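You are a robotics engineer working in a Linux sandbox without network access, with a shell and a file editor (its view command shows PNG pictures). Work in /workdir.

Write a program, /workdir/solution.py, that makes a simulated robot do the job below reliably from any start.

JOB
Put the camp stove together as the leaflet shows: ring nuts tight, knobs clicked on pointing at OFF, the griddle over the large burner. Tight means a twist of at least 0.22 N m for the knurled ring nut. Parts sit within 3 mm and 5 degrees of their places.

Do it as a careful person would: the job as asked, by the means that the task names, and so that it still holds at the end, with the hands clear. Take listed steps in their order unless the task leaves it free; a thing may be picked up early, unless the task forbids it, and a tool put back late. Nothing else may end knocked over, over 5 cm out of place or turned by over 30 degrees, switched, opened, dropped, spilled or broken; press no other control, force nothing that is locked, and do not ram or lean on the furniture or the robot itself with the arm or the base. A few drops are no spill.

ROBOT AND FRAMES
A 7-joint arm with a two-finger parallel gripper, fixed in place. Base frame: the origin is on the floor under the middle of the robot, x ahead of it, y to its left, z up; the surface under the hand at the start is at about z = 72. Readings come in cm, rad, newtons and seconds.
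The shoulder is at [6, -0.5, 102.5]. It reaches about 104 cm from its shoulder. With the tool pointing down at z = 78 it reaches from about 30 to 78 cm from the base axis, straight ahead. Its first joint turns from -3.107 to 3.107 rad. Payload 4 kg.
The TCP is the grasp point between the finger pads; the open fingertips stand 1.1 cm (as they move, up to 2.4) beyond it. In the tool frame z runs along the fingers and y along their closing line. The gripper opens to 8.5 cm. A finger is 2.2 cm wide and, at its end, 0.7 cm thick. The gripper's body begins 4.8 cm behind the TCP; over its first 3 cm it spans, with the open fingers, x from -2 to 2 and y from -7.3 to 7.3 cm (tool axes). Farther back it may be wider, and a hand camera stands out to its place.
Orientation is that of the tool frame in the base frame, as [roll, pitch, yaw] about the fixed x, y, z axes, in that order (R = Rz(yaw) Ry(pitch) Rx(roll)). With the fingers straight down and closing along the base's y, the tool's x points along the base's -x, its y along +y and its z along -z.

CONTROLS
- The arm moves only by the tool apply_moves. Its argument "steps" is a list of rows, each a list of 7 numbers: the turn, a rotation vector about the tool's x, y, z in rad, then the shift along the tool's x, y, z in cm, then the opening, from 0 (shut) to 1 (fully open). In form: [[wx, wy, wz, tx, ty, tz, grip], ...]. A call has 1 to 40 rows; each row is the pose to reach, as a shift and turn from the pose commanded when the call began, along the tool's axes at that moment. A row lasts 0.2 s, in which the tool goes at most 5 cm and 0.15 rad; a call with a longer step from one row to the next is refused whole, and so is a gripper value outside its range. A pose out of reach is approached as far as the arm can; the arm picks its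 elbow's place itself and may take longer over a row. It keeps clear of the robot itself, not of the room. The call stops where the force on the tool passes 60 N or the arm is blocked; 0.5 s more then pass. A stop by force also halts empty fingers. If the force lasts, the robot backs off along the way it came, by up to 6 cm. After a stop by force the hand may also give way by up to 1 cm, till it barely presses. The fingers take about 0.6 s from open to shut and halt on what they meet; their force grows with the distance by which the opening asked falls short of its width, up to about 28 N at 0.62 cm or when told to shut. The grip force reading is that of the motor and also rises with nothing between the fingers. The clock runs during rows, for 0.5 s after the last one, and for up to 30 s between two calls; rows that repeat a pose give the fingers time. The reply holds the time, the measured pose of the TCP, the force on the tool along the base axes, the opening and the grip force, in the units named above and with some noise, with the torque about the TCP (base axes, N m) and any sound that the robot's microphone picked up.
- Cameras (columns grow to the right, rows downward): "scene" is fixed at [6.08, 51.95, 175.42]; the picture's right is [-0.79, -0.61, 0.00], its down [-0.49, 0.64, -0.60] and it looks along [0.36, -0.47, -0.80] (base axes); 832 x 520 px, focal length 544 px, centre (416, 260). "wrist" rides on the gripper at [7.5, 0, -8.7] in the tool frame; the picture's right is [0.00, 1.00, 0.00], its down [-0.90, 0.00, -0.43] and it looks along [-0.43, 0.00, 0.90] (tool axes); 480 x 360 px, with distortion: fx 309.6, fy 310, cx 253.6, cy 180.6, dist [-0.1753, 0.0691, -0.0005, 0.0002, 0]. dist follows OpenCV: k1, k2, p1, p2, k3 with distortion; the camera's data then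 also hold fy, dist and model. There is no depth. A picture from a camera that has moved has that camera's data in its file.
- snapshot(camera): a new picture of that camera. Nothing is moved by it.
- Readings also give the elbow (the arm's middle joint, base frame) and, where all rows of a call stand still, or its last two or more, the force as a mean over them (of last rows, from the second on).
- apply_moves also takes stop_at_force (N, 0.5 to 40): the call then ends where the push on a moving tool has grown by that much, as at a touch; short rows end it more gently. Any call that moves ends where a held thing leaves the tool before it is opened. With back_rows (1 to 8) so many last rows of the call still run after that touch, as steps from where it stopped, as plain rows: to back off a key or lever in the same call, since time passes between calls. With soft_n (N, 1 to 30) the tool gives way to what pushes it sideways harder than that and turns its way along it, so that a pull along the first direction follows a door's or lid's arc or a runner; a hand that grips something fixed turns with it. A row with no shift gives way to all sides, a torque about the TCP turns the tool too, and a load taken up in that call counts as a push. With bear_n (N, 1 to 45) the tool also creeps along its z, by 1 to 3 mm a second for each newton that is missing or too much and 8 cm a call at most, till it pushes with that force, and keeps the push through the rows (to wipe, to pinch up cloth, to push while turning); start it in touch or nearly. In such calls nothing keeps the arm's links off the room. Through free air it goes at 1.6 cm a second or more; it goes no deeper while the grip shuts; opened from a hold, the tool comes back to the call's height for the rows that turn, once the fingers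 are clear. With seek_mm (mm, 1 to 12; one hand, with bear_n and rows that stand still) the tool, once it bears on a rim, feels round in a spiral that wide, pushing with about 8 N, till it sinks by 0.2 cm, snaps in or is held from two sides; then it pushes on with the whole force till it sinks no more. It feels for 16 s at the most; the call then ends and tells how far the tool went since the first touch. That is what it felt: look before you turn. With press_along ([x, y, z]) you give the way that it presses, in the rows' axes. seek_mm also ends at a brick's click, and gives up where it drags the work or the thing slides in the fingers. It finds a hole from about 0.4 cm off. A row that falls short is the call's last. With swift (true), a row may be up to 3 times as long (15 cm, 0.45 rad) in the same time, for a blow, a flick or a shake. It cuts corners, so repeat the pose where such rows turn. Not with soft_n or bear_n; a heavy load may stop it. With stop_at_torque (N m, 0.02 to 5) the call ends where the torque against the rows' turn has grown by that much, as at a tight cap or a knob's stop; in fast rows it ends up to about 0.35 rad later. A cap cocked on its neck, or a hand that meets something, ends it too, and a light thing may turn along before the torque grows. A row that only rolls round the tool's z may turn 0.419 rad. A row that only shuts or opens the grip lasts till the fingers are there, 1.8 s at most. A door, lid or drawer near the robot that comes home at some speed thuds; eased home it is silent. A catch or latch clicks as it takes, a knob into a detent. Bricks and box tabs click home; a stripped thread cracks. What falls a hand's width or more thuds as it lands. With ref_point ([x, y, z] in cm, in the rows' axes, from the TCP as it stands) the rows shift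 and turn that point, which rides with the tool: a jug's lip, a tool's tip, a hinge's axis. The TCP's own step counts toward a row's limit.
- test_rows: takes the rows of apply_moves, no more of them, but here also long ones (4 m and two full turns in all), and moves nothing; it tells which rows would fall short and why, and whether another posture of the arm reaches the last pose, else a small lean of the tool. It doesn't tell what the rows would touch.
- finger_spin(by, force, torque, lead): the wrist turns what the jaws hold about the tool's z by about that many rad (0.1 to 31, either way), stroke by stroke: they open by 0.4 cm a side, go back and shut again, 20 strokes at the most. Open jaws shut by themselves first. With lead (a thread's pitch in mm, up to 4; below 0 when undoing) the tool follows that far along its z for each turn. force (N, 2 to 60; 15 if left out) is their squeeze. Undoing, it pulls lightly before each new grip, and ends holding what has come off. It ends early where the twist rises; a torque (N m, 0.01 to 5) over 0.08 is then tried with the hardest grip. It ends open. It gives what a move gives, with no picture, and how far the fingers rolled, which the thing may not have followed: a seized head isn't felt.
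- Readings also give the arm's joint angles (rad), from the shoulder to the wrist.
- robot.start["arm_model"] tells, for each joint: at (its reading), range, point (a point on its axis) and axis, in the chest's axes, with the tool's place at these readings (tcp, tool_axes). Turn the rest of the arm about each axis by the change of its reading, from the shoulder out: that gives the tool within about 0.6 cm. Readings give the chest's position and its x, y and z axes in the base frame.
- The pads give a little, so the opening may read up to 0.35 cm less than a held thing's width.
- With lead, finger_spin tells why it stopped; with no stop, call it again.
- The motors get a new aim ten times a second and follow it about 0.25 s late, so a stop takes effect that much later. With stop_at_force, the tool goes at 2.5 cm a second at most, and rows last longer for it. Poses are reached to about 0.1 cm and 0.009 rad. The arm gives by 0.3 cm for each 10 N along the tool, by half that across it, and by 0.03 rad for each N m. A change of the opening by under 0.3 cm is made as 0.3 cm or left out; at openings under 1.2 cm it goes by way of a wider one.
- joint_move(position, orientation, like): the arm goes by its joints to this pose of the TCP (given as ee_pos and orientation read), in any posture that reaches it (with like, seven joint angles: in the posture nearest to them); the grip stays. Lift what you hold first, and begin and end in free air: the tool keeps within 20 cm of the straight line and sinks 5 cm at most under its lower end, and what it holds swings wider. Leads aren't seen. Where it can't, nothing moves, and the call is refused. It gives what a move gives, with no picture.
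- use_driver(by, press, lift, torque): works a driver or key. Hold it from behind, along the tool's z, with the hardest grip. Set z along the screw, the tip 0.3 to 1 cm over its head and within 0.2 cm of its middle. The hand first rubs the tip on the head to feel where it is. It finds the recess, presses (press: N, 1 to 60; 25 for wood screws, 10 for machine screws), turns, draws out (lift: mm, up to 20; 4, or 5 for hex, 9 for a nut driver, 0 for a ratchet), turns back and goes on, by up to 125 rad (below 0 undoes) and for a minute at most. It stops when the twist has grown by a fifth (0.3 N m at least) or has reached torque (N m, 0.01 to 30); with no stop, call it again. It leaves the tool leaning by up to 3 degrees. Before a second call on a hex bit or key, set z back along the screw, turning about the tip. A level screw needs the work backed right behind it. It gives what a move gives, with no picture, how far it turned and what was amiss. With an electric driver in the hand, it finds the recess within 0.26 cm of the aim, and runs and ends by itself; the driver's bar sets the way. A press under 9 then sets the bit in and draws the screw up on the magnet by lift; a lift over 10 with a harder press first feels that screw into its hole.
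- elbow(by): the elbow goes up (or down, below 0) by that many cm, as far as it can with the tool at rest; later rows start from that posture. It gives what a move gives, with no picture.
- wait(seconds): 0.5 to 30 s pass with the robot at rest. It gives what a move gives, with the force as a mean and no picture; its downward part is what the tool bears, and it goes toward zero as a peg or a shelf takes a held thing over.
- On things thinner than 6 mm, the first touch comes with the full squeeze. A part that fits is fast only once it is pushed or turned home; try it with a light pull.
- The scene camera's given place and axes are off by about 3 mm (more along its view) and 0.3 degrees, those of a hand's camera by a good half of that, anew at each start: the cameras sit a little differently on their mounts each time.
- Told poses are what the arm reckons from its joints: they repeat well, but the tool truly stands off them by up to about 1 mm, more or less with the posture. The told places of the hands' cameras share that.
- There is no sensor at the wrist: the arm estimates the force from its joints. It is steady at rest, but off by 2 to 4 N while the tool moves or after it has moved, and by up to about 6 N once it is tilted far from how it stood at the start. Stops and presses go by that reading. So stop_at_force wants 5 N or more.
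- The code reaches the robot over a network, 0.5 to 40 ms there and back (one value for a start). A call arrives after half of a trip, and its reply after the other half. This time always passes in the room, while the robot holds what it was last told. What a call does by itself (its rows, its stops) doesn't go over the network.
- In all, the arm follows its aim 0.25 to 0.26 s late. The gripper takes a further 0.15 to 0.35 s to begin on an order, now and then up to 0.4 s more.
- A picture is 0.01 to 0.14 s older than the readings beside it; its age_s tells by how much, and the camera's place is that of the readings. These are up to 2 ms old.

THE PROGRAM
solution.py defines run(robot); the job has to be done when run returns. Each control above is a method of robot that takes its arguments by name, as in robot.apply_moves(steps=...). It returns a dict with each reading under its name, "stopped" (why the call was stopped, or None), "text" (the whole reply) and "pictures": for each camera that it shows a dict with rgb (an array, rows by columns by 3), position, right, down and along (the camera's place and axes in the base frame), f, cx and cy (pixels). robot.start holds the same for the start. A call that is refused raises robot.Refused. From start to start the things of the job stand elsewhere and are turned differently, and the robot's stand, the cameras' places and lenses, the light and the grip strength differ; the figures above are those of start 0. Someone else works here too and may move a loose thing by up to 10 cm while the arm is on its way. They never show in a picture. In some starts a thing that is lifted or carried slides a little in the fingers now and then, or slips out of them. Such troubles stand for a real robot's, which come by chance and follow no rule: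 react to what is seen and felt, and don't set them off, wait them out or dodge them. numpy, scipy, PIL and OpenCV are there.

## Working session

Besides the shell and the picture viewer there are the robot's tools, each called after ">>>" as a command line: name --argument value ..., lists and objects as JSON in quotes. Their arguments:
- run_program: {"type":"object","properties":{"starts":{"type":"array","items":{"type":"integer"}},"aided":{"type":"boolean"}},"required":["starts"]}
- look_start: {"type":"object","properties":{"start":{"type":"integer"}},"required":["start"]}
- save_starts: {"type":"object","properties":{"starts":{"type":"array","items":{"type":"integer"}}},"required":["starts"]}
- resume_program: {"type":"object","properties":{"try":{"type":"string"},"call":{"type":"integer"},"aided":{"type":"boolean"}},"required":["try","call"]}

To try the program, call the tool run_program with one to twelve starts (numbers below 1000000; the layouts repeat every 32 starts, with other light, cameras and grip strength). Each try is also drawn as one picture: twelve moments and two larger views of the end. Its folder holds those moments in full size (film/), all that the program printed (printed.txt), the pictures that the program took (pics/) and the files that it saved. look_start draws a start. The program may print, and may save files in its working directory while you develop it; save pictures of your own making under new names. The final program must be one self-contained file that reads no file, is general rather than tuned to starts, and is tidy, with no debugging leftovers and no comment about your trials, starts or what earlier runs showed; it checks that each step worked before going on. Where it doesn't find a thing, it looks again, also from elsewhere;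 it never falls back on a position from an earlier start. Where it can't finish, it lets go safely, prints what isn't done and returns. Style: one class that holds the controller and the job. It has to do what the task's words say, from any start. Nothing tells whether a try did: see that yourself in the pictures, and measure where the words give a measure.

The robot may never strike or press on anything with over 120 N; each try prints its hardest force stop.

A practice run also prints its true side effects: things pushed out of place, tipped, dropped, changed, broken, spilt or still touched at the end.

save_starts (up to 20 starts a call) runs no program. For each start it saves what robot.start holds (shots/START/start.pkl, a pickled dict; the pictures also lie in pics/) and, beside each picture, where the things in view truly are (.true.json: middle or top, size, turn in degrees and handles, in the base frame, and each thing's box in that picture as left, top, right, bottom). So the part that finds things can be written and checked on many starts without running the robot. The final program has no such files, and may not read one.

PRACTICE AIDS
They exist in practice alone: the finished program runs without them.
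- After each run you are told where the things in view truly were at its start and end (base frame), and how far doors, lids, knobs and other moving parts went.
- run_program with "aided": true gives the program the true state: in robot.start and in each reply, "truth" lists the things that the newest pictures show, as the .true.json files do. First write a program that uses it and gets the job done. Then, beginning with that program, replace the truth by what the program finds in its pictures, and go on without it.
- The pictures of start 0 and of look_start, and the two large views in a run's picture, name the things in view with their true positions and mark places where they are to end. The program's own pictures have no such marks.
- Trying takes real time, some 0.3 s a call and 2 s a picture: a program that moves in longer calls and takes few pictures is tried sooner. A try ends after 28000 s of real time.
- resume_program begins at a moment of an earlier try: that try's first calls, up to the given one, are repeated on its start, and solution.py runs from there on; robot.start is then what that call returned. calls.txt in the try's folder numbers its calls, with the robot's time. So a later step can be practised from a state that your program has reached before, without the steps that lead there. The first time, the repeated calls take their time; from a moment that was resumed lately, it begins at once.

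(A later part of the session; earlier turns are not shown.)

```bash
cd /workdir; cat src/30_vision.py src/35_fixtures.py
```

```text
# ------------------------------------------------------------------ vision

def make_view(picture, mount):
    """A picture with its camera; mount corrects the told place of the camera."""
    told = shift(*picture['position'])
    u, _, vt = np.linalg.svd(np.array([picture['right'], picture['down'], picture['along']], float).T)
    told[:3, :3] = u @ vt
    rgb = cv2.GaussianBlur(np.asarray(picture['rgb'], np.float32), (0, 0), 0.7)
    clear = np.zeros(rgb.shape[:2], np.float32)
    clear[3:-3, 3:-3] = 1
    return SimpleNamespace(
        rgb=rgb, tone=np.sqrt(rgb / rgb.mean()), clear=clear, fields={}, told=told, pose=told @ mount,
        focal=np.array([picture['f'], picture.get('fy', picture['f'])]),
        centre=np.array([picture['cx'], picture['cy']]) - 0.5, lens=picture.get('dist', (0.0,) * 5))


def project(view, points):
    local = (points - view.pose[:3, 3]) @ view.pose[:3, :3]
    depth = np.maximum(local[..., 2], 0.3 * np.hypot(local[..., 0], local[..., 1]) + 1e-6)
    x, y = local[..., 0] / depth, local[..., 1] / depth
    k1, k2, p1, p2, k3 = view.lens
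    r2 = x * x + y * y
    gain = 1 + r2 * (k1 + r2 * (k2 + r2 * k3))
    return np.stack([x * gain + 2 * p1 * x * y + p2 * (r2 + 2 * x * x),
                     y * gain + 2 * p2 * x * y + p1 * (r2 + 2 * y * y)], -1) * view.focal + view.centre


def sample(image, pixels, method=cv2.INTER_LINEAR):
    """Image values at the given pixels; zero outside the picture."""
    grid = np.ascontiguousarray(pixels if pixels.ndim == 3 else pixels[None], np.float32)
    return cv2.remap(image, grid, None, method).reshape(pixels.shape[:-1] + image.shape[2:])


def blank_out(view, points, grow=5):
    """Marks the part of a view that a convex body hides."""
    hull = cv2.convexHull(project(view, points).round().astype(np.int32))
    cv2.fillConvexPoly(view.clear, hull, 0)
    cv2.polylines(view.clear, [hull], True, 0, grow)


def level_grid(middle, half, cell, z):
    steps = np.arange(-half, half, cell)
    x, y = np.meshgrid(middle[0] + steps, middle[1] + steps)
    return np.stack([x, y, np.full_like(x, z)], -1)


def edge_field(tone, faint=0.012):
    """Edge directions as doubled angles, of nearly unit length wherever an edge is distinct."""
    dx, dy = (cv2.Sobel(tone, cv2.CV_32F, *order, scale=0.125) for order in ((1, 0), (0, 1)))
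    xx, yy, xy = (dx * dx).mean(2), (dy * dy).mean(2), (dx * dy).mean(2)
    return np.dstack([xx - yy, 2 * xy]) / (xx + yy + faint ** 2)[..., None]


def image_edges(view, points, directions):
    """The pixels of edge points and the normals of the edges in the picture."""
    pixels = project(view, points)
    along = project(view, points + 0.02 * directions) - pixels
    along /= np.linalg.norm(along, axis=-1, keepdims=True) + 1e-9
    return pixels, np.stack([along[..., 1], -along[..., 0]], -1)


def ranked(views, outline, poses, blur=1.0):
    """The poses, sorted by how well the outline agrees with the edges in the views."""
    poses = np.asarray(poses)
    axes = poses[:, :3, :3].transpose(0, 2, 1)
    points, directions, facing = (outline[:, k:k + 3] @ axes for k in (0, 3, 6))
    points += poses[:, None, :3, 3]
    score = np.zeros(len(poses))
    for view in views:
        if blur not in view.fields:
            view.fields[blur] = cv2.GaussianBlur(edge_field(view.tone) * view.clear[..., None], (0, 0), blur)
        pixels, normal = image_edges(view, points, directions)
        field = sample(view.fields[blur], pixels)
        nx, ny = normal[..., 0], normal[..., 1]
        seen = ((view.pose[:3, 3] - points) * facing).sum(-1) > 0
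        score += ((field[..., 0] * (nx * nx - ny * ny) + field[..., 1] * 2 * nx * ny) * seen).sum(1)
    return poses[np.argsort(-score)]


def distinct(poses, distance, count):
    """The first few of the poses that lie apart from each other."""
    chosen = []
    for pose in poses[:300]:
        if len(chosen) < count and all(apart(pose, other) > distance for other in chosen):
            chosen.append(pose)
    return chosen


def poses_around(pose, *spans):
    """A grid of poses; each span is (axis from 0 to 5, half width, step) in the pose's own axes."""
    steps = [np.linspace(-half, half, 2 * round(half / step) + 1) for _, half, step in spans]
    grid = np.zeros((math.prod(map(len, steps)), 6))
    grid[:, [span[0] for span in spans]] = np.stack(np.meshgrid(*steps), -1).reshape(len(grid), -1)
    moves = np.tile(np.eye(4), (len(grid), 1, 1))
    moves[:, :3, :3] = Rotation.from_rotvec(grid[:, 3:]).as_matrix()
    moves[:, :3, 3] = grid[:, :3]
    return pose @ moves


def match_edges(view, outline, reach):
    """For the visible points of a placed outline: how far off the picture's edge is, in pixels."""
    points = outline[:, :3]
    pixels, normal = image_edges(view, points, outline[:, 3:6])
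    facing = ((view.pose[:3, 3] - points) * outline[:, 6:]).sum(1) > 0
    seen = facing & (sample(view.clear, pixels) > 0.99)
    if not seen.any():
        return None
    points, pixels, normal = points[seen], pixels[seen], normal[seen]
    offsets = np.arange(-reach - 0.75, reach + 0.76, 0.25)
    across = pixels[:, None] + offsets[:, None] * normal[:, None]
    along = (normal[:, ::-1] * (1, -1))[:, None]
    strips = [sample(view.tone, across + k * along, cv2.INTER_CUBIC) for k in (-1, 0, 1)]
    profile = sum(strips) / 3
    slope = np.sqrt(((profile[:, 4:] - profile[:, :-4]) ** 2).mean(2))
    askew = ((strips[2] - strips[0])[:, 3:-3] ** 2).mean(2)
    left, middle, right, offsets = slope[:, :-2], slope[:, 1:-1], slope[:, 2:], offsets[3:-3]
    peaks = np.where((middle >= left) & (middle > right), middle * np.exp(-(offsets / reach) ** 2), 0)
    pick = np.arange(len(points)), peaks.argmax(1)
    left, middle, right = left[pick], middle[pick], right[pick]
    gap = offsets[pick[1]] + 0.125 * np.clip((left - right) / np.minimum(left - 2 * middle + right, -1e-9), -1, 1)
    pull = np.stack([((project(view, points + 0.01 * axis) - pixels) * normal).sum(1) / 0.01
                     for axis in np.eye(3)], 1)
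    return SimpleNamespace(points=points, gap=gap, pull=pull, facing=facing.sum(),
                           trust=(peaks[pick] > 0) * middle ** 2 / (middle ** 2 + askew[pick] + 0.012 ** 2))


def leverage(match, frame):
    """How the matched points move across their edges when they are nudged along a frame's axes."""
    axes = frame[:3, :3]
    return np.c_[match.pull @ axes, np.cross(match.points - frame[:3, 3], match.pull) @ axes]


def fit(views, outline, pose, spread, reach=3.0, mount_spread=(0,) * 6):
    """Fits an outline to the edges in the views.

    spread gives the doubt about the pose along and about its own axes; mount_spread frees the
    camera's mount in the same way. Returns the pose, the share of the visible outline that lies
    on edges (match), the share of the outline that is visible (seen) and the mount's correction.
    """
    spread = np.array([*spread, *mount_spread], float)
    total, mount = np.zeros(12), np.eye(4)
    views = [SimpleNamespace(**vars(view)) for view in views]
    for width in (reach, reach, (reach + 1.5) / 2, 1.5, 1.5, 1.5, 1.5):
        edges = placed(pose, outline)
        found = [(view, match) for view in views for match in [match_edges(view, edges, width)] if match]
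        if not found:
            return SimpleNamespace(pose=pose, match=0.0, seen=0.0, mount=mount)
        rows = np.vstack([np.c_[leverage(match, pose), -leverage(match, view.pose)] for view, match in found])
        rows *= spread
        gap, trust = (np.concatenate([getattr(match, key) for _, match in found]) for key in ('gap', 'trust'))
        step = np.zeros(12)
        for _ in range(3):
            weight = trust / (1 + ((gap - rows @ step) / (0.35 * width)) ** 2)
            step = np.linalg.solve((rows.T * weight) @ rows + np.eye(12), (rows.T * weight) @ gap - total)
        total += step
        pose, remount = pose @ nudge(step[:6] * spread[:6]), nudge(step[6:] * spread[6:])
        mount = mount @ remount
        for view in views:
            view.pose = view.pose @ remount
    return SimpleNamespace(pose=pose, match=float(np.mean(trust / (1 + (gap / 0.9) ** 4))), mount=mount,
                           seen=len(gap) / sum(match.facing for _, match in found))


def colours_at(view, points):
    pixels = project(view, points)
    return sample(view.rgb, pixels)[sample(view.clear, pixels) > 0.99] + 1


def looks_like(view, kind, pose):
    """Whether a part at the pose has its kind's colour, and plain table round it."""
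    face = colours_at(view, carry(pose, kind.face))
    rim = placed(pose, circle(kind.radius + 1.5, 0.0, 'far'))
    behind = ((view.pose[:3, 3] - rim[:, :3]) * rim[:, 6:]).sum(1) > 0
    around = colours_at(view, rim[:, :3] + behind[:, None] * UP * kind.patch[1])
    if min(len(face), len(around)) < 6:
        return False
    pale = around[around.sum(1) >= np.median(around.sum(1))]
    table = np.median(pale, axis=0)
    if np.mean(np.abs(np.log(pale / table)).max(1) < 0.12) < 0.6 or not table[0] > 1.02 * table[2]:
        return False
    red, green, blue = np.median(face, axis=0) / table
    if green < 0.65 * red:
        return kind.colour == 'red'
    if blue < 0.75 * red:
        return kind.colour == 'brass'
    return blue > red and {'dark': green < 0.8, 'silver': green > 0.66}.get(kind.colour, False)


def colour_peaks(view, kind, middle, half, cell):
    """Places on the table where a patch of the kind's size and colour stands out."""
    inner, height = kind.patch
    grid = level_grid(middle, half, cell, TABLE_Z + height)
    pixels = project(view, grid)
    clear = (sample(view.clear, pixels) > 0.99).astype(np.float32)
    channel = np.log(sample(view.rgb, pixels) + 8) @ np.float32(CONTRASTS[kind.colour]) * clear
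    size = math.ceil((kind.radius + 1.5) / cell)
    radius = np.hypot(*np.mgrid[-size:size + 1, -size:size + 1]) * cell
    face = (radius >= inner) & (radius <= kind.radius)
    around = ~face & (np.abs(radius - kind.radius) > 0.4) & (radius < kind.radius + 1.5)
    cover, means = 1.0, []
    for zone in (face, around):
        zone = np.float32(zone / zone.sum())
        share = cv2.filter2D(clear, -1, zone)
        means.append(cv2.filter2D(channel, -1, zone) / (share + 1e-6))
        cover = np.minimum(cover, share)
    score = (means[0] - means[1]) * (cover > 0.45)
    peaks = (score == ndimage.maximum_filter(score, size)) & (score > 0.05)
    return grid[peaks][np.argsort(-score[peaks])[:14], :2]


def refine_part(views, kind, pose, slack=0.9):
    """Fits a part that stands upright near the pose, and finds its yaw if it has one."""
    poses = ranked(views, kind.rounds, poses_around(pose, (0, slack, 0.15), (1, slack, 0.15)))
    found = max((fit(views, kind.rounds, start, (1, 1, 0, 0, 0, 0), 2.0)
                 for start in (pose, *distinct(poses, 0.28, 3))), key=lambda found: found.match)
    if kind.symmetry and found.match > 0.4:
        pose = ranked(views, kind.marks, poses_around(found.pose, (5, PI / kind.symmetry, 0.03)))[0]
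        found.pose = fit(views, kind.outline, pose, (1, 1, 0, 0, 0, 0.3), 2.0).pose
    return found


def spot_parts(view, kinds):
    """The round parts that may be standing on the table in a view; a place may get several kinds."""
    eye, gaze = view.pose[:3, 3], view.pose[:3, 2]
    distance = (eye[2] - TABLE_Z) / max(-gaze[2], 0.5)
    parts = []
    for kind in kinds:
        for x, y in colour_peaks(view, kind, eye + gaze * distance, min(distance, 60.0), 0.3):
            if looks_like(view, kind, shift(x, y, TABLE_Z)):
                found = refine_part([view], kind, shift(x, y, TABLE_Z))
                if found.match > 0.45 and found.seen > 0.7 and looks_like(view, kind, found.pose):
                    parts.append(SimpleNamespace(kind=kind, pose=found.pose, match=found.match, seen=found.seen))
    return parts


def make_mosaic(views, z=TABLE_Z + 3, cell=0.5):
    """The logarithm of the colours round the robot as seen from above, the steepest view counting most."""
    grid = level_grid((36.0, 0.0), 100.0, cell, z)
    total, weights = 0.0, 0.0
    for view in views:
        pixels, rays = project(view, grid), view.pose[:3, 3] - grid
        weight = (sample(view.clear, pixels) > 0.99) * (rays[..., 2] / np.linalg.norm(rays, axis=2)) ** 8
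        total, weights = total + np.log(sample(view.rgb, pixels) + 8) * weight[..., None], weights + weight
    colour = np.float32(total / (weights[..., None] + 1e-12))
    green, known = colour @ np.float32([-2, 1, 1]), weights > 0
    return SimpleNamespace(grid=grid, cell=cell, colour=colour, known=known, green=green - np.median(green[known]))


def box_distance(points, pose, half):
    """Signed distance of points from a box about a pose; with two half sizes, as seen from above."""
    beyond = np.abs(carry(inverse(pose), points)[..., :len(half)]) - half
    return np.linalg.norm(np.maximum(beyond, 0), axis=-1) + np.minimum(beyond.max(-1), 0)


def find_patch(mosaic, channel, half):
    """The pose on the table, good to half a turn, of the rectangle that stands out most in a channel."""
    offsets = level_grid((0, 0), math.ceil(np.hypot(*half) + 4), mosaic.cell, 0.0)
    best = -np.inf, None
    for yaw in np.arange(0, PI, PI / 24):
        distance = box_distance(offsets, turn(z=yaw), half)
        patch, around = distance < 0, (distance > 0.5) & (distance < 4)
        kernel = np.float32(patch / patch.sum() - 0.6 * around / around.sum())
        score = cv2.filter2D(np.float32(channel * mosaic.known), -1, kernel, borderType=cv2.BORDER_CONSTANT)
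        if score.max() > best[0]:
            best = score.max(), standing(*mosaic.grid.reshape(-1, 3)[score.argmax(), :2], TABLE_Z, yaw)
    return best[1]


def find_table(mosaic, stove):
    """The table's convex outline, from the colour that surrounds the stove, and that colour's greenness."""
    distance = box_distance(mosaic.grid, stove, (15, 10))
    around = mosaic.known & (distance > 3) & (distance < 14)
    light = mosaic.colour.mean(2)
    around &= light > np.median(light[around])
    offset = mosaic.colour - np.median(mosaic.colour[around], axis=0)
    alike = mosaic.known & (np.ptp(offset, axis=2) < 0.08) & (np.abs(offset[..., 1]) < 0.35)
    labels, _ = ndimage.label(ndimage.binary_opening(alike, iterations=3))
    touching = np.bincount(labels[around], minlength=labels.max() + 1) > 40
    touching[0] = False
    hull = cv2.convexHull(np.float32(mosaic.grid[touching[labels], :2]))
    return hull, float(np.median(mosaic.green[around]))


def inside(hull, points):
    """How far points lie inside a convex outline."""
    corner = hull[:, 0].astype(float)
    side = np.roll(corner, -1, axis=0) - corner
    inward = side[:, ::-1] * (-1, 1) / np.linalg.norm(side, axis=1, keepdims=True)
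    return (points[..., :2] @ inward.T - (corner * inward).sum(1)).min(-1)


def lock_on(views, outline, guesses, slack, slack_yaw):
    """Fits a big standing thing that lies within the slack of one of the guessed poses."""
    coarse = (0, slack[0], 0.7), (1, slack[1], 0.5), (5, slack_yaw, 0.035)
    fine = (0, 0.6, 0.3), (1, 0.4, 0.2), (5, 0.03, 0.015)
    results = []
    for guess in guesses:
        poses = ranked(views, outline[::max(1, len(outline) // 110)], poses_around(guess, *coarse), 2.0)
        for pose in distinct(poses, 1.2, 4):
            pose = ranked(views, outline, poses_around(pose, *fine))[0]
            results.append(fit(views, outline, pose, (1, 1, 0, 0, 0, 0.1)))
    return max(results, key=lambda found: found.match * math.sqrt(found.seen))


def both_ways(pose):
    return [pose, pose @ turn(z=PI)]


def facing_views(views, pose, count=3):
    """The views that have the pose nearest to their middle."""
    def off_centre(view):
        ray = pose[:3, 3] - view.pose[:3, 3]
        return -(ray @ view.pose[:3, 2]) / np.linalg.norm(ray)
    return sorted(views, key=off_centre)[:count]
```

```bash
cd /workdir; cat src/40_space.py; cat tools/dbg.py tools/build.py tools/h.py tools/ed.py
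```

```text
# ------------------------------------------------------------------ reach and paths

SHOULDER = np.array([6.0, 0.0, 102.5])
UPPER_ARM, FOREARM, WRIST_TO_TCP = 42.08, 31.43, 30.95
LONGEST_SPAN, MOST_BEND, MOST_ROLL = 72.3, 1.95, 2.45


def tool_pose(yaw, pitch=0.0, lean=0.0):
    """Fingers down, the camera's side toward yaw; pitch swings the tips to that side, lean across it."""
    return turn(z=yaw) @ turn(y=-pitch) @ turn(x=PI + lean)


def camera_pose(distance, slant, bearing, spin=0.0):
    """The tool pose whose camera looks at the origin, slanted toward a bearing and spun about its gaze."""
    eye = turn(z=bearing) @ turn(y=slant) @ turn(z=spin) @ shift(z=distance)
    return eye @ tool_pose(0.0, CAMERA_SLANT) @ shift(*-CAMERA_IN_HAND)


def azimuth_of(points):
    return np.arctan2(points[..., 1] - SHOULDER[1], points[..., 0] - SHOULDER[0])


def around_arm(radius, azimuth, z):
    return np.array([SHOULDER[0] + radius * math.cos(azimuth), SHOULDER[1] + radius * math.sin(azimuth), z])


def wrist_of(poses):
    """The wrist's place relative to the shoulder."""
    return poses[..., :3, 3] - WRIST_TO_TCP * poses[..., :3, 2] - SHOULDER


def roll_of(poses):
    """The tool's yaw relative to the direction in which the arm reaches out."""
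    yaw = np.arctan2(poses[..., 1, 0] + poses[..., 0, 1], poses[..., 0, 0] - poses[..., 1, 1])
    return wrap(yaw - azimuth_of(poses[..., :3, 3]))


def reach_margin(poses):
    """Roughly how many cm the tool poses lie inside the arm's reach."""
    wrist = wrist_of(poses)
    span, outward = np.linalg.norm(wrist, axis=-1), np.hypot(wrist[..., 0], wrist[..., 1])
    fold = np.clip((FOREARM ** 2 + span ** 2 - UPPER_ARM ** 2) / (2 * FOREARM * span), -1, 1)
    rise = np.arctan2(wrist[..., 2], outward) - np.arccos(fold)
    axis = poses[..., :3, 2]
    ahead = (wrist[..., :2] * axis[..., :2]).sum(-1) / outward
    aside = np.abs(wrist[..., 0] * axis[..., 1] - wrist[..., 1] * axis[..., 0]) / outward
    along = np.cos(rise) * ahead + np.sin(rise) * axis[..., 2]
    inward = np.sin(rise) * ahead - np.cos(rise) * axis[..., 2]
    return np.min([LONGEST_SPAN - span, span - 25.0, outward - 14.0,
                   20 * (MOST_BEND - np.arccos(np.clip(along, -1, 1))),
                   20 * (inward + 0.05 - np.minimum(1.5 * aside, 0.3)),
                   10 * (MOST_ROLL - np.abs(roll_of(poses)))], axis=0)


def within_reach(poses):
    """The poses, drawn in toward the arm where they lie too far out."""
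    poses, wrist = np.array(poses), wrist_of(poses)
    outward = np.hypot(wrist[..., 0], wrist[..., 1])
    excess = np.maximum(outward - np.sqrt(np.maximum(LONGEST_SPAN ** 2 - wrist[..., 2] ** 2, 0)), 0)
    poses[..., :2, 3] -= wrist[..., :2] * (excess / outward)[..., None]
    return poses


def to_polar(pose):
    """Radius, azimuth, height and roll of a tool pose, and its lean about two axes."""
    place, roll = pose[:3, 3], roll_of(pose)
    lean = rotvec_of(turn(z=-roll - azimuth_of(place)) @ pose @ turn(x=PI))
    return np.array([np.hypot(*(place - SHOULDER)[:2]), azimuth_of(place), place[2], roll, *lean[:2]])


def swing(start, end):
    """The path between two polar poses, as a function of shares from 0 to 1."""
    def path(shares):
        return within_reach(np.array([
            standing(*around_arm(radius, azimuth, z), azimuth + roll) @ turn(lean_x, lean_y) @ turn(x=PI)
            for radius, azimuth, z, roll, lean_x, lean_y in start + np.outer(shares, end - start)]))
    return path


def straight(start, end):
    """The straight path between two poses, as a function of shares from 0 to 1."""
    move = inverse(start) @ end
    step = np.r_[move[:3, 3], rotvec_of(move)]
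    return lambda shares: np.array([start @ nudge(share * step) for share in shares])


def paced(path, stride):
    """Poses along a path, one for each row of a move, with a gentle start and stop."""
    shares = np.linspace(0, 1, 41)
    poses = path(shares)
    moves = inverse(poses[:-1]) @ poses[1:]
    rows = np.maximum(np.linalg.norm(moves[:, :3, 3], axis=1) / stride,
                      Rotation.from_matrix(moves[:, :3, :3]).magnitude() / 0.135)
    rows = np.r_[0, np.cumsum(rows + 1e-9)]
    speeds = np.zeros(0)
    while speeds.sum() < rows[-1]:
        count = np.arange(len(speeds) + 1) + 1
        speeds = np.minimum(np.minimum(count, count[::-1]) / 3, 1)
    return path(np.interp(np.cumsum(speeds) / speeds.sum() * rows[-1], rows, shares))


# ------------------------------------------------------------------ clearance
# Obstacles are boxes and tubes; the hand and what it holds are sets of spheres.

def box(pose, half_x, half_y, bottom, top):
    return SimpleNamespace(pose=pose @ shift(z=(bottom + top) / 2), half=(half_x, half_y, (top - bottom) / 2))


def tube(pose, outer, top, inner=None):
    """An upright tube; without an inner radius it is solid."""
    middle = 0.0 if inner is None else (inner + outer) / 2
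    return SimpleNamespace(pose=pose @ shift(z=top / 2), middle=middle, half=(outer - middle, top / 2))


def solids_of(kind, pose):
    if kind.family == 'shield':
        return [box(pose, kind.radius, 0.4, 0.0, kind.height)]
    if kind is BOWL:
        return [tube(pose, kind.radius, kind.height, 3.7), tube(pose, 3.8, 0.3)]
    if kind is SUPPORT:
        prongs = [box(pose @ turn(z=k * PI / 2) @ shift(4.15), 1.05, 0.25, 0.0, kind.height) for k in range(4)]
        return [tube(pose, kind.radius, 1.55, 4.45), *prongs]
    if kind is GRIDDLE:
        ears = [box(pose @ shift(x), 0.3, 1.6, 0.0, kind.height) for x in (-5.2, 5.2)]
        return [tube(pose, kind.radius, 1.1), *ears]
    return [tube(pose, kind.radius, kind.height)]


def deck_solids(stove):
    """The shield channels and the spindles."""
    return [box(stove @ shift(y=8.7), 13.1, 0.7, 0.0, 1.8),
            *(box(stove @ shift(x, 1.9), 0.7, 6.1, 0.0, 1.8) for x in (-14.0, 14.0)),
            *(tube(stove @ shift(*at), 0.7, 1.4) for at in SPINDLES)]


def near(solids, pose):
    """The solids that a hand working at the pose could touch."""
    return [solid for solid in solids if apart(solid.pose, pose) < 30 + max(solid.half)]


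def overlap(part, other):
    return apart(part.pose, other.pose) < 0.7 * (part.kind.radius + other.kind.radius)


def hand_spheres(width):
    """Rows of x, y, z and radius in the tool frame."""
    tip, gap = fingertip(width), width / 2
    half = []
    for depth in (0.4, 1.1, 1.9, 2.7, 3.5):
        radius = 0.38 + 0.09 * depth
        half += [(side * (1.1 - radius), gap + radius, tip - depth, radius) for side in (-1, 0, 1)]
    fold = 0.8 - 0.094 * width
    knuckle = np.array([gap + 2.1, tip - 6.0])
    crank = np.array([2.7 + 3.15 * math.cos(fold), -9.2 + 3.15 * math.sin(fold)])
    for x in (-0.6, 0.6):
        half += [(x, gap + 1.3, tip - 4.6, 1.0), (x, *knuckle, 1.35), (x, 1.6, -6.4, 1.5)]
    half += [(0, *crank, 1.6), (0, *(knuckle + crank) / 2, 1.7), (0, 3.6, -6.4, 1.9),
             (0, 2.4, -8.6, 2.2), (0, 0.6, -11.0, 3.4), (5.7, 2.3, -16.3, 3.8),
             *((x, y, -8.8, 0.55) for x, y in ((-4.85, 0.4), (-4.85, 1.15), (-4.0, 1.15), (-3.1, 1.15))),
             *((-4.3, 0.6, z, 1.2) for z in (-9.7, -11.0, -12.3, -13.6))]
    middle = [(8.3, 0, -10.0, 2.8), (0, 0, -14.0, 4.2), *((0, 0, z, 4.9) for z in (-18, -21.5, -25, -28.5, -32))]
    return np.vstack([half, np.array(half) * (1, -1, 1, 1), middle])


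def underside_spheres(kind, pose):
    """Spheres over the underside of a part at a pose."""
    if kind.family == 'shield':
        points = np.outer(np.linspace(0.2 - kind.radius, kind.radius - 0.2, 17), (1, 0, 0))
    else:
        points = np.vstack([circle(kind.radius - 0.2, 0.0)[::3, :3], circle(kind.radius / 2, 0.0)[::4, :3], 0 * UP])
    return np.c_[carry(pose, points + 0.2 * UP), np.full(len(points), 0.2)]


def clearance(poses, spheres, solids):
    """For each tool pose, the least distance of the spheres from the solids, up to 5 cm."""
    points = spheres[:, :3] @ np.swapaxes(poses[..., :3, :3], -1, -2) + poses[..., None, :3, 3]
    least = np.full(poses.shape[:-2], 5.0)
    for solid in solids:
        local = np.abs(carry(inverse(solid.pose), points))
        if len(solid.half) == 2:
            local = np.stack([np.abs(np.hypot(local[..., 0], local[..., 1]) - solid.middle), local[..., 2]], -1)
        beyond = local - solid.half
        distance = np.linalg.norm(np.maximum(beyond, 0), axis=-1) + np.minimum(beyond.max(-1), 0)
        least = np.minimum(least, (distance - spheres[:, 3]).min(-1))
    return least


def backed(poses, distances):
    """Each tool pose drawn back along its own axis by each of the distances."""
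    return within_reach(poses[..., None, :, :] @ np.array([shift(z=-d) for d in distances]))


def lifted(poses, heights):
    """Each tool pose raised by each of the heights."""
    return within_reach(np.array([shift(z=h) for h in heights]) @ poses[..., None, :, :])


def lowest(poses, spheres):
    """For each tool pose, the height of the spheres' lowest point."""
    return (poses[..., 2, :3] @ spheres[:, :3].T - spheres[:, 3]).min(-1) + poses[..., 2, 3]


def pose_costs(poses, opening, solids, floor):
    """How awkward it is to reach, and to leave, each tool pose; infinite where it can't be done."""
    margin, hand = reach_margin(poses), hand_spheres(opening)
    costs = np.full(len(poses), np.inf)
    usable = (margin >= 0) & (lowest(poses, hand) > floor)
    if usable.any():
        ways = np.concatenate([backed(poses[usable], (0, 1.5, 3.5, 6, 9)), lifted(poses[usable], (3, 7, 11))], 1)
        room = clearance(ways, hand, solids).min(1)
        costs[usable] = np.where(room > 0.25, 3 * np.maximum(1.6 - room, 0) ** 2, np.inf)
    return costs + 0.05 * np.maximum(3 - margin, 0) ** 2 + 0.05 * roll_of(poses) ** 2




# ================================================================== PRACTICE WRAPPER (not in the final file)
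import pickle as _pk, time as _tm, io as _io, sys as _sys, base64 as _b64, traceback as _tb
np.set_printoptions(precision=2, suppress=True, linewidth=200)
_KINDS = {k.name: k for k in ROUND_KINDS + [SHORT_SHIELD, LONG_SHIELD]}
_G = SimpleNamespace(n=0, t=0.0, meta={}, job=None, truth=[], stack=[], fits=[])
_RESUME = None
_SKIP = False
class _P(_pk.Pickler):
    def persistent_id(self, o):
        return o.name if isinstance(o, SimpleNamespace) and any(o is k for k in _KINDS.values()) else None
class _U(_pk.Unpickler):
    def persistent_load(self, n): return _KINDS[n]
def _strip(p): return SimpleNamespace(**{k: v for k, v in vars(p).items() if k != 'views'})
def _state(j):
    d = {k: v for k, v in vars(j).items() if k not in ('robot', 'steps', 'survey')}
    d['shields'] = [_strip(p) for p in d['shields']]
    b = _io.BytesIO(); _P(b).dump(d); return b.getvalue()
_LOG = open('log.txt', 'w', buffering=1); _SHORT = []
def _log(*a):
    print(f'[{_G.n:4d} {_G.t:6.1f}]', *a, file=_LOG)
    if a[0] in ('MISHAP in', 'CRASH', 'SKIP', 'REFUSED'): _SHORT.append(f'{_G.n} s{len(_G.job.fitted)} ' + ' '.join(map(str, a[:4]))[:110])
def _d(a, b):
    m = inverse(a) @ b
    return f'{m[:3,3]} {np.degrees(rotvec_of(m)).round(1)}'
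class _Robot:
    def __init__(s, r): s.r = r; s.start = r.start; s.Refused = r.Refused
    def __getattr__(s, name):
        f = getattr(s.r, name)
        def call(**kw):
            try: r = f(**kw)
            except s.r.Refused as e:
                _log('REFUSED', name, str(e)[:200]); raise
            _G.n += 1; _G.t = r.get('time', _G.t)
            if name == 'snapshot':
                j = _G.job; _G.truth = r.get('truth') or []
                _G.meta[_G.n] = dict(tool=j.tool, width=j.width, mount=j.mount, where='/'.join(_G.stack), truth=_G.truth, state=_state(j) if j.leaflet is not None else None)
            else:
                st = r.get('stopped'); _G.last = r
                _G.meta.setdefault('calls', []).append((_G.n, name, '/'.join(_G.stack), r.get('ee_pos'), r.get('orientation'), r.get('joint angles'), r.get('ft_force'), st))
                if st and 'left the tool' in st: _log('SLIP', _G.job.held and _G.job.held.kind.name, 'tool', r['ee_pos'], 'since grip %.1f' % (_G.t - _G.grip[0]), 'moved', np.array(r['ee_pos']) - _G.grip[1])
                if _G.job.held is None: _G.grip = _G.t, np.array(r['ee_pos'])
                if st and 'as much as was asked' not in st: _log('STOP', name, st[:260], 'w', r.get('width'), 'F', r.get('ft_force'))
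                if r.get('heard'): _log('HEARD', r['heard'], '/'.join(_G.stack))
                if any('out of reach' in k for k in r): _log('OUT OF REACH', '/'.join(_G.stack), r['ee_pos'], r['joint angles'])
                if name == 'finger_spin': _log('spin', r.get('fingers rolled'), r['ee_pos'], r['torque'])
            return r
        return call
def _true(kind, pose):
    key = {'ring nut': 'nut', 'griddle': 'griddle'}.get(kind.name, kind.name)
    c = [t for t in _G.truth if key in t['name']]
    if not c: return ''
    t = min(c, key=lambda t: np.hypot(*(np.array(t['centre'][:2]) - pose[:2, 3])))
    return f"TRUE d{np.array(t['centre'])-carry(pose, UP*kind.height/2)} tilt {t['tilt']} yaw {t['yaw']}/{math.degrees(yaw_of(pose)):.0f}"
_fit = fit
def fit(views, outline, pose, *a, **k):
    f = _fit(views, outline, pose, *a, **k); f.start = pose; _G.fits.append(f); return f
def _fs(f): return f'm{f.match:.2f} s{f.seen:.2f} {_d(f.start, f.pose)}'
def _wrap(name, after=None):
    f = getattr(StoveAssembler, name, None)
    if f is None: return
    def g(self, *a, **k):
        _G.stack.append(name); n0 = len(_G.fits); t0 = _tm.process_time()
        before = SimpleNamespace(held=None if self.held is None else self.held.pose, arg=getattr(a[0], 'pose', None) if a else None)
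        try: r = f(self, *a, **k)
        except RuntimeError as e:
            if not getattr(e, 'told', 0): _log('MISHAP in', '/'.join(_G.stack), ':', e, '|', [_fs(x) for x in _G.fits[n0:][-2:]]); _log('   last', _G.last.get('stopped'), 'F', _G.last.get('ft_force'), 'T', _G.last.get('torque'), 'w', self.width, 'miss', _d(_G.goal, self.tool), 'q', self.joints); e.told = 1
            raise
        finally: _G.stack.pop()
        if after: after(self, a, r, _G.fits[n0:], before, _tm.process_time() - t0)
        return r
    setattr(StoveAssembler, name, g)
def _pol(p): v = to_polar(p); return f'r{v[0]:.0f} az{math.degrees(v[1]):.0f} roll{v[3]:.2f} lean{np.degrees(v[4:]).round()}'
def _survey(j, a, r, F, b, dt):
    _log('survey cpu %.0f' % dt, 'stove', j.stove[:3, 3], round(math.degrees(yaw_of(j.stove)), 1), 'mount', _d(np.eye(4), j.mount), 'rack', j.rack[:2, 3], round(math.degrees(yaw_of(j.rack))), 'leaflet', j.leaflet[:2, 3], round(math.degrees(yaw_of(j.leaflet))))
    L = j.loose_parts(); _log('   ', len(L), [(p.kind.name, *p.pose[:2, 3].round(1).tolist()) for p in L])
_wrap('survey', _survey)
_wrap('find_furniture', lambda j, a, r, F, b, dt: _log('furniture', round(max(f.match for f in F[:8]), 2), round(max(f.match for f in F[8:]), 2)))
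_wrap('calibrate', lambda j, a, r, F, b, dt: _log('calibrate', [round(f.match, 2) for f in F[-3:]]))
_wrap('plan', lambda j, a, r, F, b, dt: _log('  plan', _pol(a[0].pose @ r.pose), 'room %.2f' % clearance(a[0].pose @ r.pose, hand_spheres(r.opening), j.solids([a[0]])), 'cpu %.1f' % dt))
_wrap('confirm', lambda j, a, r, F, b, dt: _log('  confirm', f'm{max(f.match for f in F[:4]):.2f} s{F[0].seen:.2f}', _d(b.arg, a[0].pose), _true(a[0].kind, a[0].pose)))
_wrap('measure_shield', lambda j, a, r, F, b, dt: _log('  shield', _pol(j.tool), _fs(F[-1]), _d(b.arg, a[0].pose), _true(a[0].kind, a[0].pose)))
_wrap('pick', lambda j, a, r, F, b, dt: _log('  picked w', j.width, [round(f.match, 2) for f in F[-2:]], 'vs plan', _d(j.held.grasp.held, j.held.pose), 'free', _d(j.held.pose, getattr(j.held, 'seen', j.held).pose)))
_wrap('check_hold', lambda j, a, r, F, b, dt: _log('  hold', 'SLID' if not alike(j.held.pose, b.held, 1e-3, 1) else '', ' | '.join(f'm{f.match:.2f}'  for f in F), _d(b.held, j.held.pose) if j.held.pose is not b.held else '', 'w', j.width, _true(j.held.kind, j.tool @ j.held.pose)))
_wrap('follow_stove', lambda j, a, r, F, b, dt: _log('  follow', _pol(j.tool), ' | '.join(_fs(f) for f in F[-2:])))
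_wrap('press_down', lambda j, a, r, F, b, dt: _log('  press', a[1], 'gap %.2f' % r[0], 'xy', (j.tool - a[0])[:2, 3], 'stopped' if r[1]['stopped'] else 'no stop', r[1]['ft_force']))
_wrap('check_seat', lambda j, a, r, F, b, dt: _log('  seat', ' | '.join(_fs(f) for f in F[-3:]), _true(a[0].kind, a[1])))
for _n in ('put_on', 'tighten', 'recover', 'find', 'look_at', 'sweep', 'set_down', 'find_stray', 'find_again', 'unwind', 'lower', 'snap_on'): _wrap(_n)
_send = StoveAssembler.send
def _sd(self, poses, **k): _G.goal = poses[-1]; return _send(self, poses, **k)
StoveAssembler.send = _sd
_fit_part = StoveAssembler.fit_part
def _fp(self, step):
    _log('STEP', len(self.fitted), step.kind.name)
    _G.meta[f'step{len(self.fitted)}'] = (_G.n, _state(self)); _pk.dump(_G.meta, open('meta.pkl', 'wb'))
    try: return _fit_part(self, step)
    except RuntimeError as e:
        if not _SKIP: raise
        _log('SKIP', step.kind.name, e); self.fitted.append(SimpleNamespace(kind=step.kind, pose=self.stove @ step.seat))
StoveAssembler.fit_part = _fp
def run(robot):
    j = _G.job = StoveAssembler(_Robot(robot))
    if _RESUME:
        _G.n = _RESUME[0]; vars(j).update(_U(_io.BytesIO(_b64.b64decode(_RESUME[1]))).load())
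        j.survey = lambda: None
        global leaflet_steps
        rest = leaflet_steps()[len(j.fitted):][:_RESUME[2]]; leaflet_steps = lambda: rest
    try: j.run()
    except Exception: _log('CRASH', _tb.format_exc()[-90:]); _tb.print_exc(file=_LOG)
    _log('END fitted', len(j.fitted), 'cpu %.0f' % _tm.process_time())
    print(*_SHORT[:5], f'fitted {len(j.fitted)}, {len(_SHORT)} notes', sep='\n')
    _pk.dump(_G.meta, open('meta.pkl', 'wb'))
"""build.py [final | dbg | resume RUN STEP]"""
import sys, glob, pickle, base64
src=''.join(open(f).read() for f in sorted(glob.glob('/workdir/src/[0-8]*.py')))
mode=sys.argv[1] if len(sys.argv)>1 else 'dbg'
if mode!='final':
    dbg=open('/workdir/tools/dbg.py').read()
    if mode=='resume':
        n,state=pickle.load(open(f'/workdir/runs/{sys.argv[2]}/meta.pkl','rb'))['step'+sys.argv[3]]
        dbg=dbg.replace('_RESUME = None',f'_RESUME = ({n}, {base64.b64encode(state)!r}, {int(sys.argv[4]) if sys.argv[4:] else 99})'); print('resume at call',n)
    import os
    src+=dbg+(open(os.environ['X']).read() if os.environ.get('X') else '')
compile(src,'solution.py','exec')
open('/workdir/solution.py','w').write(src)
import sys, glob, pickle, json, time
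sys.path.insert(0,'/workdir/tools')
exec(''.join(open(f).read() for f in sorted(glob.glob('/workdir/src/[0-8]*.py'))))
from mont import mont
np.set_printoptions(precision=2,suppress=True,linewidth=170)
def rec(run,n): return pickle.load(open(glob.glob(f'{run}/v_{n:03d}_*.pkl')[0],'rb'))
def loadv(run,n,mount=np.eye(4)):
    r=rec(run,n); v=make_view(r['pic'],mount); v.r=r; v.raw=r['pic']['rgb']
    v.tool=shift(*r['p']); v.tool[:3,:3]=r['R']
    if 'dist' in r['pic']:
        for h in finger_hulls(r['width']): blank_out(v,carry(v.tool,h))
    return v
def truth(s): return json.load(open(f'/workdir/shots/{s%32}/pics/000_scene.true.json'))['things']
def show(v,items=(),scale=2,mask=False,texts=()):
    im=cv2.resize(v.raw[...,::-1],None,fx=scale,fy=scale,interpolation=cv2.INTER_CUBIC)
    if mask:
        m=cv2.resize(v.clear,None,fx=scale,fy=scale)<.5; im[m,0]=200
    for o in items:
        vis=((v.pose[:3,3]-o[:,:3])*o[:,6:]).sum(1)>0
        for u in (project(v,o[vis,:3])+.5)*scale-.5:
            if np.all(np.abs(u)<1e4): cv2.circle(im,(int(u[0]*16),int(u[1]*16)),12,(255,0,255),-1,cv2.LINE_AA,4)
    for p,t in texts:
        u=project(v,p)*scale; cv2.putText(im,t,(int(u[0]),int(u[1])),0,.45,(0,255,255),1)
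    return im
import io as _io, functools, os
KINDS={k.name:k for k in ROUND_KINDS+[SHORT_SHIELD,LONG_SHIELD]}
class _U(pickle.Unpickler):
    def persistent_load(self,n): return KINDS[n]
@functools.lru_cache(None)
def metas(run):
    m=pickle.load(open(f'/workdir/runs/{run}/meta.pkl','rb'))
    keys=sorted(k for k in m if isinstance(k,int))
    fs=sorted((f for f in glob.glob(f'/workdir/runs/{run}/pics/*.png') if not os.path.basename(f).startswith('000_')),key=lambda f:int(os.path.basename(f).split('_')[0]))
    for k,f in zip(keys,fs[-len(keys):]): m[k]['file']=f
    return {k:m[k] for k in keys}
class Fake:
    start=dict(ee_pos=[43,0,110],orientation=[PI,0,0],width=8.5,**{'joint angles':[0]*7})
def load(run,n,mount=None):
    m=metas(run)[n]; pic=json.load(open(m['file'][:-3]+'json')); pic['rgb']=cv2.imread(m['file'])[...,::-1]
    wrist='dist' in pic
    v=make_view(pic,(m['mount'] if mount is None else mount) if wrist else np.eye(4)); v.raw=pic['rgb']; v.tool=m['tool']; v.m=m; v.n=n; v.pic=pic
    if wrist:
        for h in finger_hulls(m['width']): blank_out(v,carry(v.tool,h))
    v.job=StoveAssembler(Fake())
    if m['state']: vars(v.job).update(_U(_io.BytesIO(m['state'])).load())
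    return v
def label(im,t):
    im=np.ascontiguousarray(im); cv2.putText(im,t,(4,16),0,.55,(0,255,255),1); return im
def sub(f,a,b):
    s=open(f).read(); assert s.count(a)==1,(f,a,s.count(a)); open(f,'w').write(s.replace(a,b))
def between(f,a,b,new):
    s=open(f).read(); assert s.count(a)==1,(f,a,s.count(a)); i=s.index(a); j=s.index(b,i) if b else len(s); open(f,'w').write(s[:i]+new+s[j:])
G,O,H,V,F,S,T,J=['/workdir/src/'+n+'.py' for n in '10_geometry 20_outlines 25_hand 30_vision 35_fixtures 40_space 45_steps 50_job'.split()]
D='/workdir/tools/dbg.py'
```

```bash
cd /workdir; grep -n "STEP 15" -A45 runs/022_start132/log.txt | cut -c1-260; echo; grep -n "STEP 2" -A50 runs/022_start135/log.txt | cut -c1-260
```

```text
188:[ 344  890.1] STEP 15 short wind shield
189-[ 348  901.0]   shield r67 az56 roll-2.36 lean[13. -2.] m0.66 s0.80 [ 0.04  0.03 -0.01] [-0.3  0.   0.2] [-0.26  0.06 -0.01] [0.  0.  0.2] 
190-[ 348  901.0]   plan r71 az56 roll-1.75 lean[ 1. -0.] room 1.30 cpu 0.0
191-[ 350  903.1]   confirm m0.64 s0.87 [-0.03 -0.03  0.  ] [0. 0. 0.] 
192-[ 350  903.1]   plan r71 az56 roll-1.75 lean[1. 0.] room 1.33 cpu 0.0
193-[ 352  905.1]   confirm m0.65 s0.87 [-0.01 -0.02  0.  ] [0.  0.  0.1] 
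194-[ 356  911.3]   picked w 0.25 [0.64, 0.65] vs plan [0. 0. 0.] [0. 0. 0.] free [0. 0. 0.] [0. 0. 0.]
195-[ 358  916.6]   hold    w 0.25 
196-[ 358  916.6]   follow r59 az63 roll-0.31 lean[-0.  0.] m0.58 s0.68 [ 0.12 -0.06 -0.  ] [0.  0.  0.1]
197-[ 360  918.0]   hold    w 0.25 
198-[ 362  922.5]   press 12.0 gap 0.46 xy [-0.04  0.05] stopped [2.2, 0.4, 1.2]
199-[ 365  924.3]   hold    w 0.25 
200-[ 367  928.7]   press 12.0 gap 0.46 xy [-0.02  0.02] stopped [0.5, 0.7, 1.6]
201-[ 370  930.5]   hold    w 0.25 
202-[ 372  934.8]   press 12.0 gap 0.48 xy [-0.04 -0.01] stopped [1.8, 0.8, 2.4]
203-[ 375  936.6]   hold    w 0.25 
204-[ 377  941.0]   press 12.0 gap 0.43 xy [0.01 0.03] stopped [1.9, 0.2, 1.5]
205-[ 380  942.8]   hold    w 0.25 
206-[ 382  947.0]   press 12.0 gap 0.42 xy [-0.05 -0.11] stopped [1.9, 1.1, 2.2]
207-[ 385  948.8]   hold    w 0.25 
208-[ 387  953.0]   press 12.0 gap 0.44 xy [-0.02  0.08] stopped [1.0, 1.7, 1.9]
209-[ 388  953.9] MISHAP in put_on/lower : the short wind shield does not go home | []
210-[ 388  953.9]    last None F [2.0, 0.9, -0.6] T [-0.22, 0.34, -0.28] w 0.25 miss [0.01 0.02 0.07] [-0. -0. -0.] q [1.007, 0.82, -0.176, 1.152, 0.134, 1.183, -0.394]
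211-[ 391  961.7]   press 6.0 gap 1.35 xy [ 0.04 -0.11] stopped [1.1, 0.0, 1.7]
212-[ 397  980.3]   shield r67 az56 roll-2.36 lean[13. -3.] m0.30 s0.85 [ 0.01 -0.05  0.  ] [-0.3 -0.  -0.2] [0. 0. 0.] [ 0.  0. -0.] 
213-[ 407 1005.8]   shield r67 az56 roll-2.35 lean[13. -3.] m0.32 s0.83 [ 0.03 -0.04  0.  ] [ 0.  -0.  -0.2] [ 0. -0.  0.] [ 0.  0. -0.] 
214-[ 415 1022.6] END fitted 15 cpu 86

29:[  77  143.1] STEP 2 ring nut
30-[  77  143.1]   plan r56 az34 roll0.20 lean[-0.  0.] room 5.00 cpu 0.2
31-[  79  145.7]   confirm m0.86 s1.00 [0.03 0.03 0.  ] [0. 0. 0.] 
32-[  79  145.7]   plan r56 az34 roll0.20 lean[-0.  0.] room 5.00 cpu 0.2
33-[  81  148.4]   confirm m0.80 s1.00 [-0.01  0.    0.  ] [0. 0. 0.] 
34-[  86  154.4]   picked w 3.37 [0.77, 0.77] vs plan [ 0.04 -0.06 -0.  ] [ 0.1 -0.  -5.7] free [0.01 0.01 0.01] [ 0.3 -0.1  0. ]
35-[  88  160.6]   hold  m0.82 | m0.82  w 3.37 
36-[  88  160.6]   follow r51 az73 roll0.09 lean[ 0. -0.] m0.67 s0.39 [ 0.16  0.06 -0.01] [ 0.   0.  -0.1] | m0.79 s1.00 [ 0.02 -0.03  0.  ] [ 0.  0. -0.]
37-[  90  162.1]   hold  m0.74 | m0.74  w 3.37 
38-[  92  165.5]   press 6.0 gap 0.91 xy [-0.07 -0.01] stopped [1.9, 2.3, 2.8]
39-[  95  231.3] spin 16.005 [20.71, 50.33, 80.62] [-0.43, -0.01, -0.02]
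40-[  96  291.3] spin 12.566 [20.67, 50.35, 80.39] [-0.14, 0.2, 0.0]
41-[  97  345.5] STOP finger_spin the twist at the wrist rose to the torque asked for w 4.88 F [0.8, 1.2, 0.4]
42-[  97  345.5] spin 8.762 [20.68, 50.32, 80.21] [-0.14, 0.15, 0.04]
43-[  98  347.2] STEP 3 ring nut
44-[  98  347.2]   plan r36 az41 roll-2.02 lean[-0. -0.] room 1.61 cpu 0.2
45-[ 100  349.8]   confirm m0.77 s1.00 [0.05 0.02 0.  ] [0. 0. 0.] 
46-[ 100  349.8]   plan r37 az41 roll-0.97 lean[-0.  0.] room 1.49 cpu 0.3
47-[ 102  353.3]   confirm m0.81 s1.00 [-0.02 -0.04  0.  ] [0. 0. 0.] 
48-[ 102  353.3]   plan r36 az41 roll-0.97 lean[-0. -0.] room 1.45 cpu 0.2
49-[ 104  355.8]   confirm m0.83 s1.00 [-0.01  0.01  0.  ] [0. 0. 0.] 
50-[ 109  361.3]   picked w 3.37 [0.78, 0.79] vs plan [-0.03 -0.03  0.01] [-0.2 -0.1 -0.1] free [ 0.02 -0.01  0.03] [ 0.1 -0.2 -0. ]
51-[ 111  365.3]   hold  m0.82 | m0.81  w 3.37 
52-[ 111  365.3]   follow r46 az59 roll-0.54 lean[ 0. -0.] m0.59 s0.47 [0.02 0.03 0.01] [0. 0. 0.] | m0.70 s1.00 [-0.01 -0.04  0.  ] [ 0.  0. -0.]
53-[ 113  366.9]   hold  m0.75 | m0.74  w 3.37 
54-[ 115  370.3]   press 6.0 gap 0.89 xy [-0.03  0.07] stopped [1.2, 0.5, 1.6]
55-[ 118  436.6] spin 15.708 [30.55, 39.84, 80.65] [-0.33, 0.24, -0.03]
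56-[ 119  496.5] spin 12.566 [30.55, 39.77, 80.51] [-0.32, 0.2, 0.05]
57-[ 120  556.3] STOP finger_spin the grip shut on nothing w 1.6 F [1.2, 2.7, -0.4]
58-[ 120  556.3] spin 9.425 [30.63, 39.8, 81.01] [-0.38, 0.18, 0.12]
59-[ 121  557.4] MISHAP in put_on/tighten : the ring nut does not come tight | []
60-[ 121  557.4]    last None F [0.9, 2.2, -0.1] T [-0.37, 0.27, -0.06] w 4.84 miss [ 0. -0. -0.] [-0. -0.  0.] q [0.939, 0.674, -0.089, 1.747, 0.044, 0.726, -0.557]
61-[ 168  649.4] END fitted 3 cpu 74
```

```bash
cd /workdir; grep -h -E "spin" runs/022_*/log.txt | grep -v STOP | cut -c1-120; sed -n 116,123p runs/022_start135/calls.txt | cut -c1-400
```

```text
[ 104  257.6] spin 15.882 [32.29, 36.97, 80.49] [-0.34, 0.22, 0.08]
[ 105  317.9] spin 12.566 [32.3, 37.03, 80.28] [-0.5, 0.19, 0.09]
[ 106  372.1] spin 8.762 [32.27, 37.01, 80.12] [-0.4, 0.33, 0.1]
[ 125  460.5] spin 15.708 [42.66, 27.06, 80.55] [-0.46, 0.51, -0.03]
[ 126  521.3] spin 12.392 [42.7, 27.03, 80.26] [-0.34, 0.28, 0.01]
[ 127  585.9] spin 9.599 [42.71, 27.05, 80.16] [-0.44, 0.39, -0.09]
[  95  249.9] spin 16.005 [29.93, 41.85, 80.61] [-0.09, 0.01, 0.27]
[  96  310.6] spin 13.265 [29.85, 41.78, 80.31] [-0.19, 0.25, 0.23]
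[  97  364.8] spin 8.744 [29.9, 41.82, 80.15] [-0.19, 0.48, 0.14]
[ 116  453.4] spin 15.708 [40.16, 31.76, 80.58] [-0.04, 0.24, 0.16]
[ 117  513.8] spin 12.566 [40.23, 31.78, 80.41] [-0.16, 0.05, 0.13]
[ 118  578.1] spin 9.442 [40.2, 31.76, 80.25] [-0.15, 0.0, 0.15]
[ 148  363.9] spin 16.005 [45.57, 12.24, 80.49] [-0.25, -0.05, 0.08]
[ 149  424.6] spin 13.09 [45.61, 12.25, 80.34] [-0.04, -0.31, 0.09]
[ 150  478.1] spin 8.744 [45.55, 12.23, 80.22] [-0.3, -0.05, 0.07]
[ 169  567.0] spin 15.882 [45.63, -2.19, 80.53] [-0.15, -0.27, 0.1]
[ 170  626.8] spin 12.566 [45.61, -2.12, 80.31] [-0.23, -0.07, 0.09]
[ 171  690.5] spin 9.442 [45.58, -2.08, 80.17] [0.07, 0.09, 0.0]
[ 111  265.0] spin 16.005 [37.73, 47.88, 80.62] [-0.09, 0.06, -0.09]
[ 112  324.8] spin 13.09 [37.73, 47.85, 80.33] [-0.09, 0.44, 0.29]
[ 113  379.4] spin 8.744 [37.68, 47.9, 80.22] [-0.16, 0.35, -0.04]
[ 132  467.2] spin 15.359 [47.9, 37.69, 80.63] [-0.44, 0.28, -0.13]
[ 133  527.2] spin 12.566 [47.86, 37.67, 80.45] [-0.05, 0.21, 0.04]
[ 134  592.2] spin 10.088 [47.91, 37.7, 80.33] [-0.32, 0.5, 0.02]
[  96  243.8] spin 16.005 [27.12, 51.5, 80.45] [0.49, 0.03, 0.08]
[  97  304.1] spin 12.915 [27.1, 51.53, 80.13] [0.63, -0.1, 0.01]
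[  98  358.1] spin 8.762 [27.21, 51.52, 79.96] [0.13, 0.14, -0.05]
[ 117  446.9] spin 15.708 [37.37, 41.42, 80.42] [0.06, -0.18, 0.0]
[ 118  507.1] spin 12.566 [37.39, 41.39, 80.13] [0.08, 0.02, -0.24]
[ 119  574.3] spin 10.612 [37.44, 41.34, 79.95] [0.25, 0.06, -0.13]
[ 120  643.0] spin 5.69 [37.55, 41.24, 80.09] [0.11, -0.18, -0.19]
[ 121  655.0] spin 0.017 [37.54, 41.22, 80.08] [0.38, 0.4, -0.11]
[  95  249.3] spin 16.005 [49.31, 8.92, 80.47] [-0.15, -0.11, 0.14]
[  96  309.1] spin 12.566 [49.25, 8.9, 80.21] [-0.12, -0.32, 0.07]
[  97  374.4] spin 10.105 [49.28, 9.02, 80.08] [-0.24, -0.24, -0.03]
[ 116  464.8] spin 16.005 [48.97, -5.43, 80.47] [-0.11, -0.01, -0.1]
[ 117  525.6] spin 12.741 [49.04, -5.44, 80.25] [-0.02, -0.2, -0.08]
[ 118  579.7] spin 8.744 [49.06, -5.41, 80.14] [-0.19, -0.04, -0.14]
[  95  231.3] spin 16.005 [20.71, 50.33, 80.62] [-0.43, -0.01, -0.02]
[  96  291.3] spin 12.566 [20.67, 50.35, 80.39] [-0.14, 0.2, 0.0]
[  97  345.5] spin 8.762 [20.68, 50.32, 80.21] [-0.14, 0.15, 0.04]
[ 118  436.6] spin 15.708 [30.55, 39.84, 80.65] [-0.33, 0.24, -0.03]
[ 119  496.5] spin 12.566 [30.55, 39.77, 80.51] [-0.32, 0.2, 0.05]
[ 120  556.3] spin 9.425 [30.63, 39.8, 81.01] [-0.38, 0.18, 0.12]
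[  96  248.3] spin 15.708 [30.68, 47.94, 80.54] [-0.37, -0.29, -0.05]
[  97  309.2] spin 12.566 [30.68, 47.98, 80.27] [-0.24, -0.55, 0.01]
[  98  373.3] spin 9.425 [30.68, 47.96, 80.17] [-0.09, -0.07, -0.13]
[ 117  461.9] spin 15.533 [40.86, 37.81, 80.64] [-0.15, -0.09, -0.01]
[ 118  521.7] spin 12.566 [40.81, 37.83, 80.42] [-0.09, -0.07, -0.16]
[ 119  585.1] spin 9.652 [40.85, 37.87, 80.22] [-0.1, -0.16, -0.06]
116 371.4 s apply_moves
117 372.1 s apply_moves
118 436.6 s finger_spin
119 496.5 s finger_spin
120 556.3 s finger_spin
121 557.4 s apply_moves
122 558.5 s apply_moves
123 560.0 s apply_moves
```

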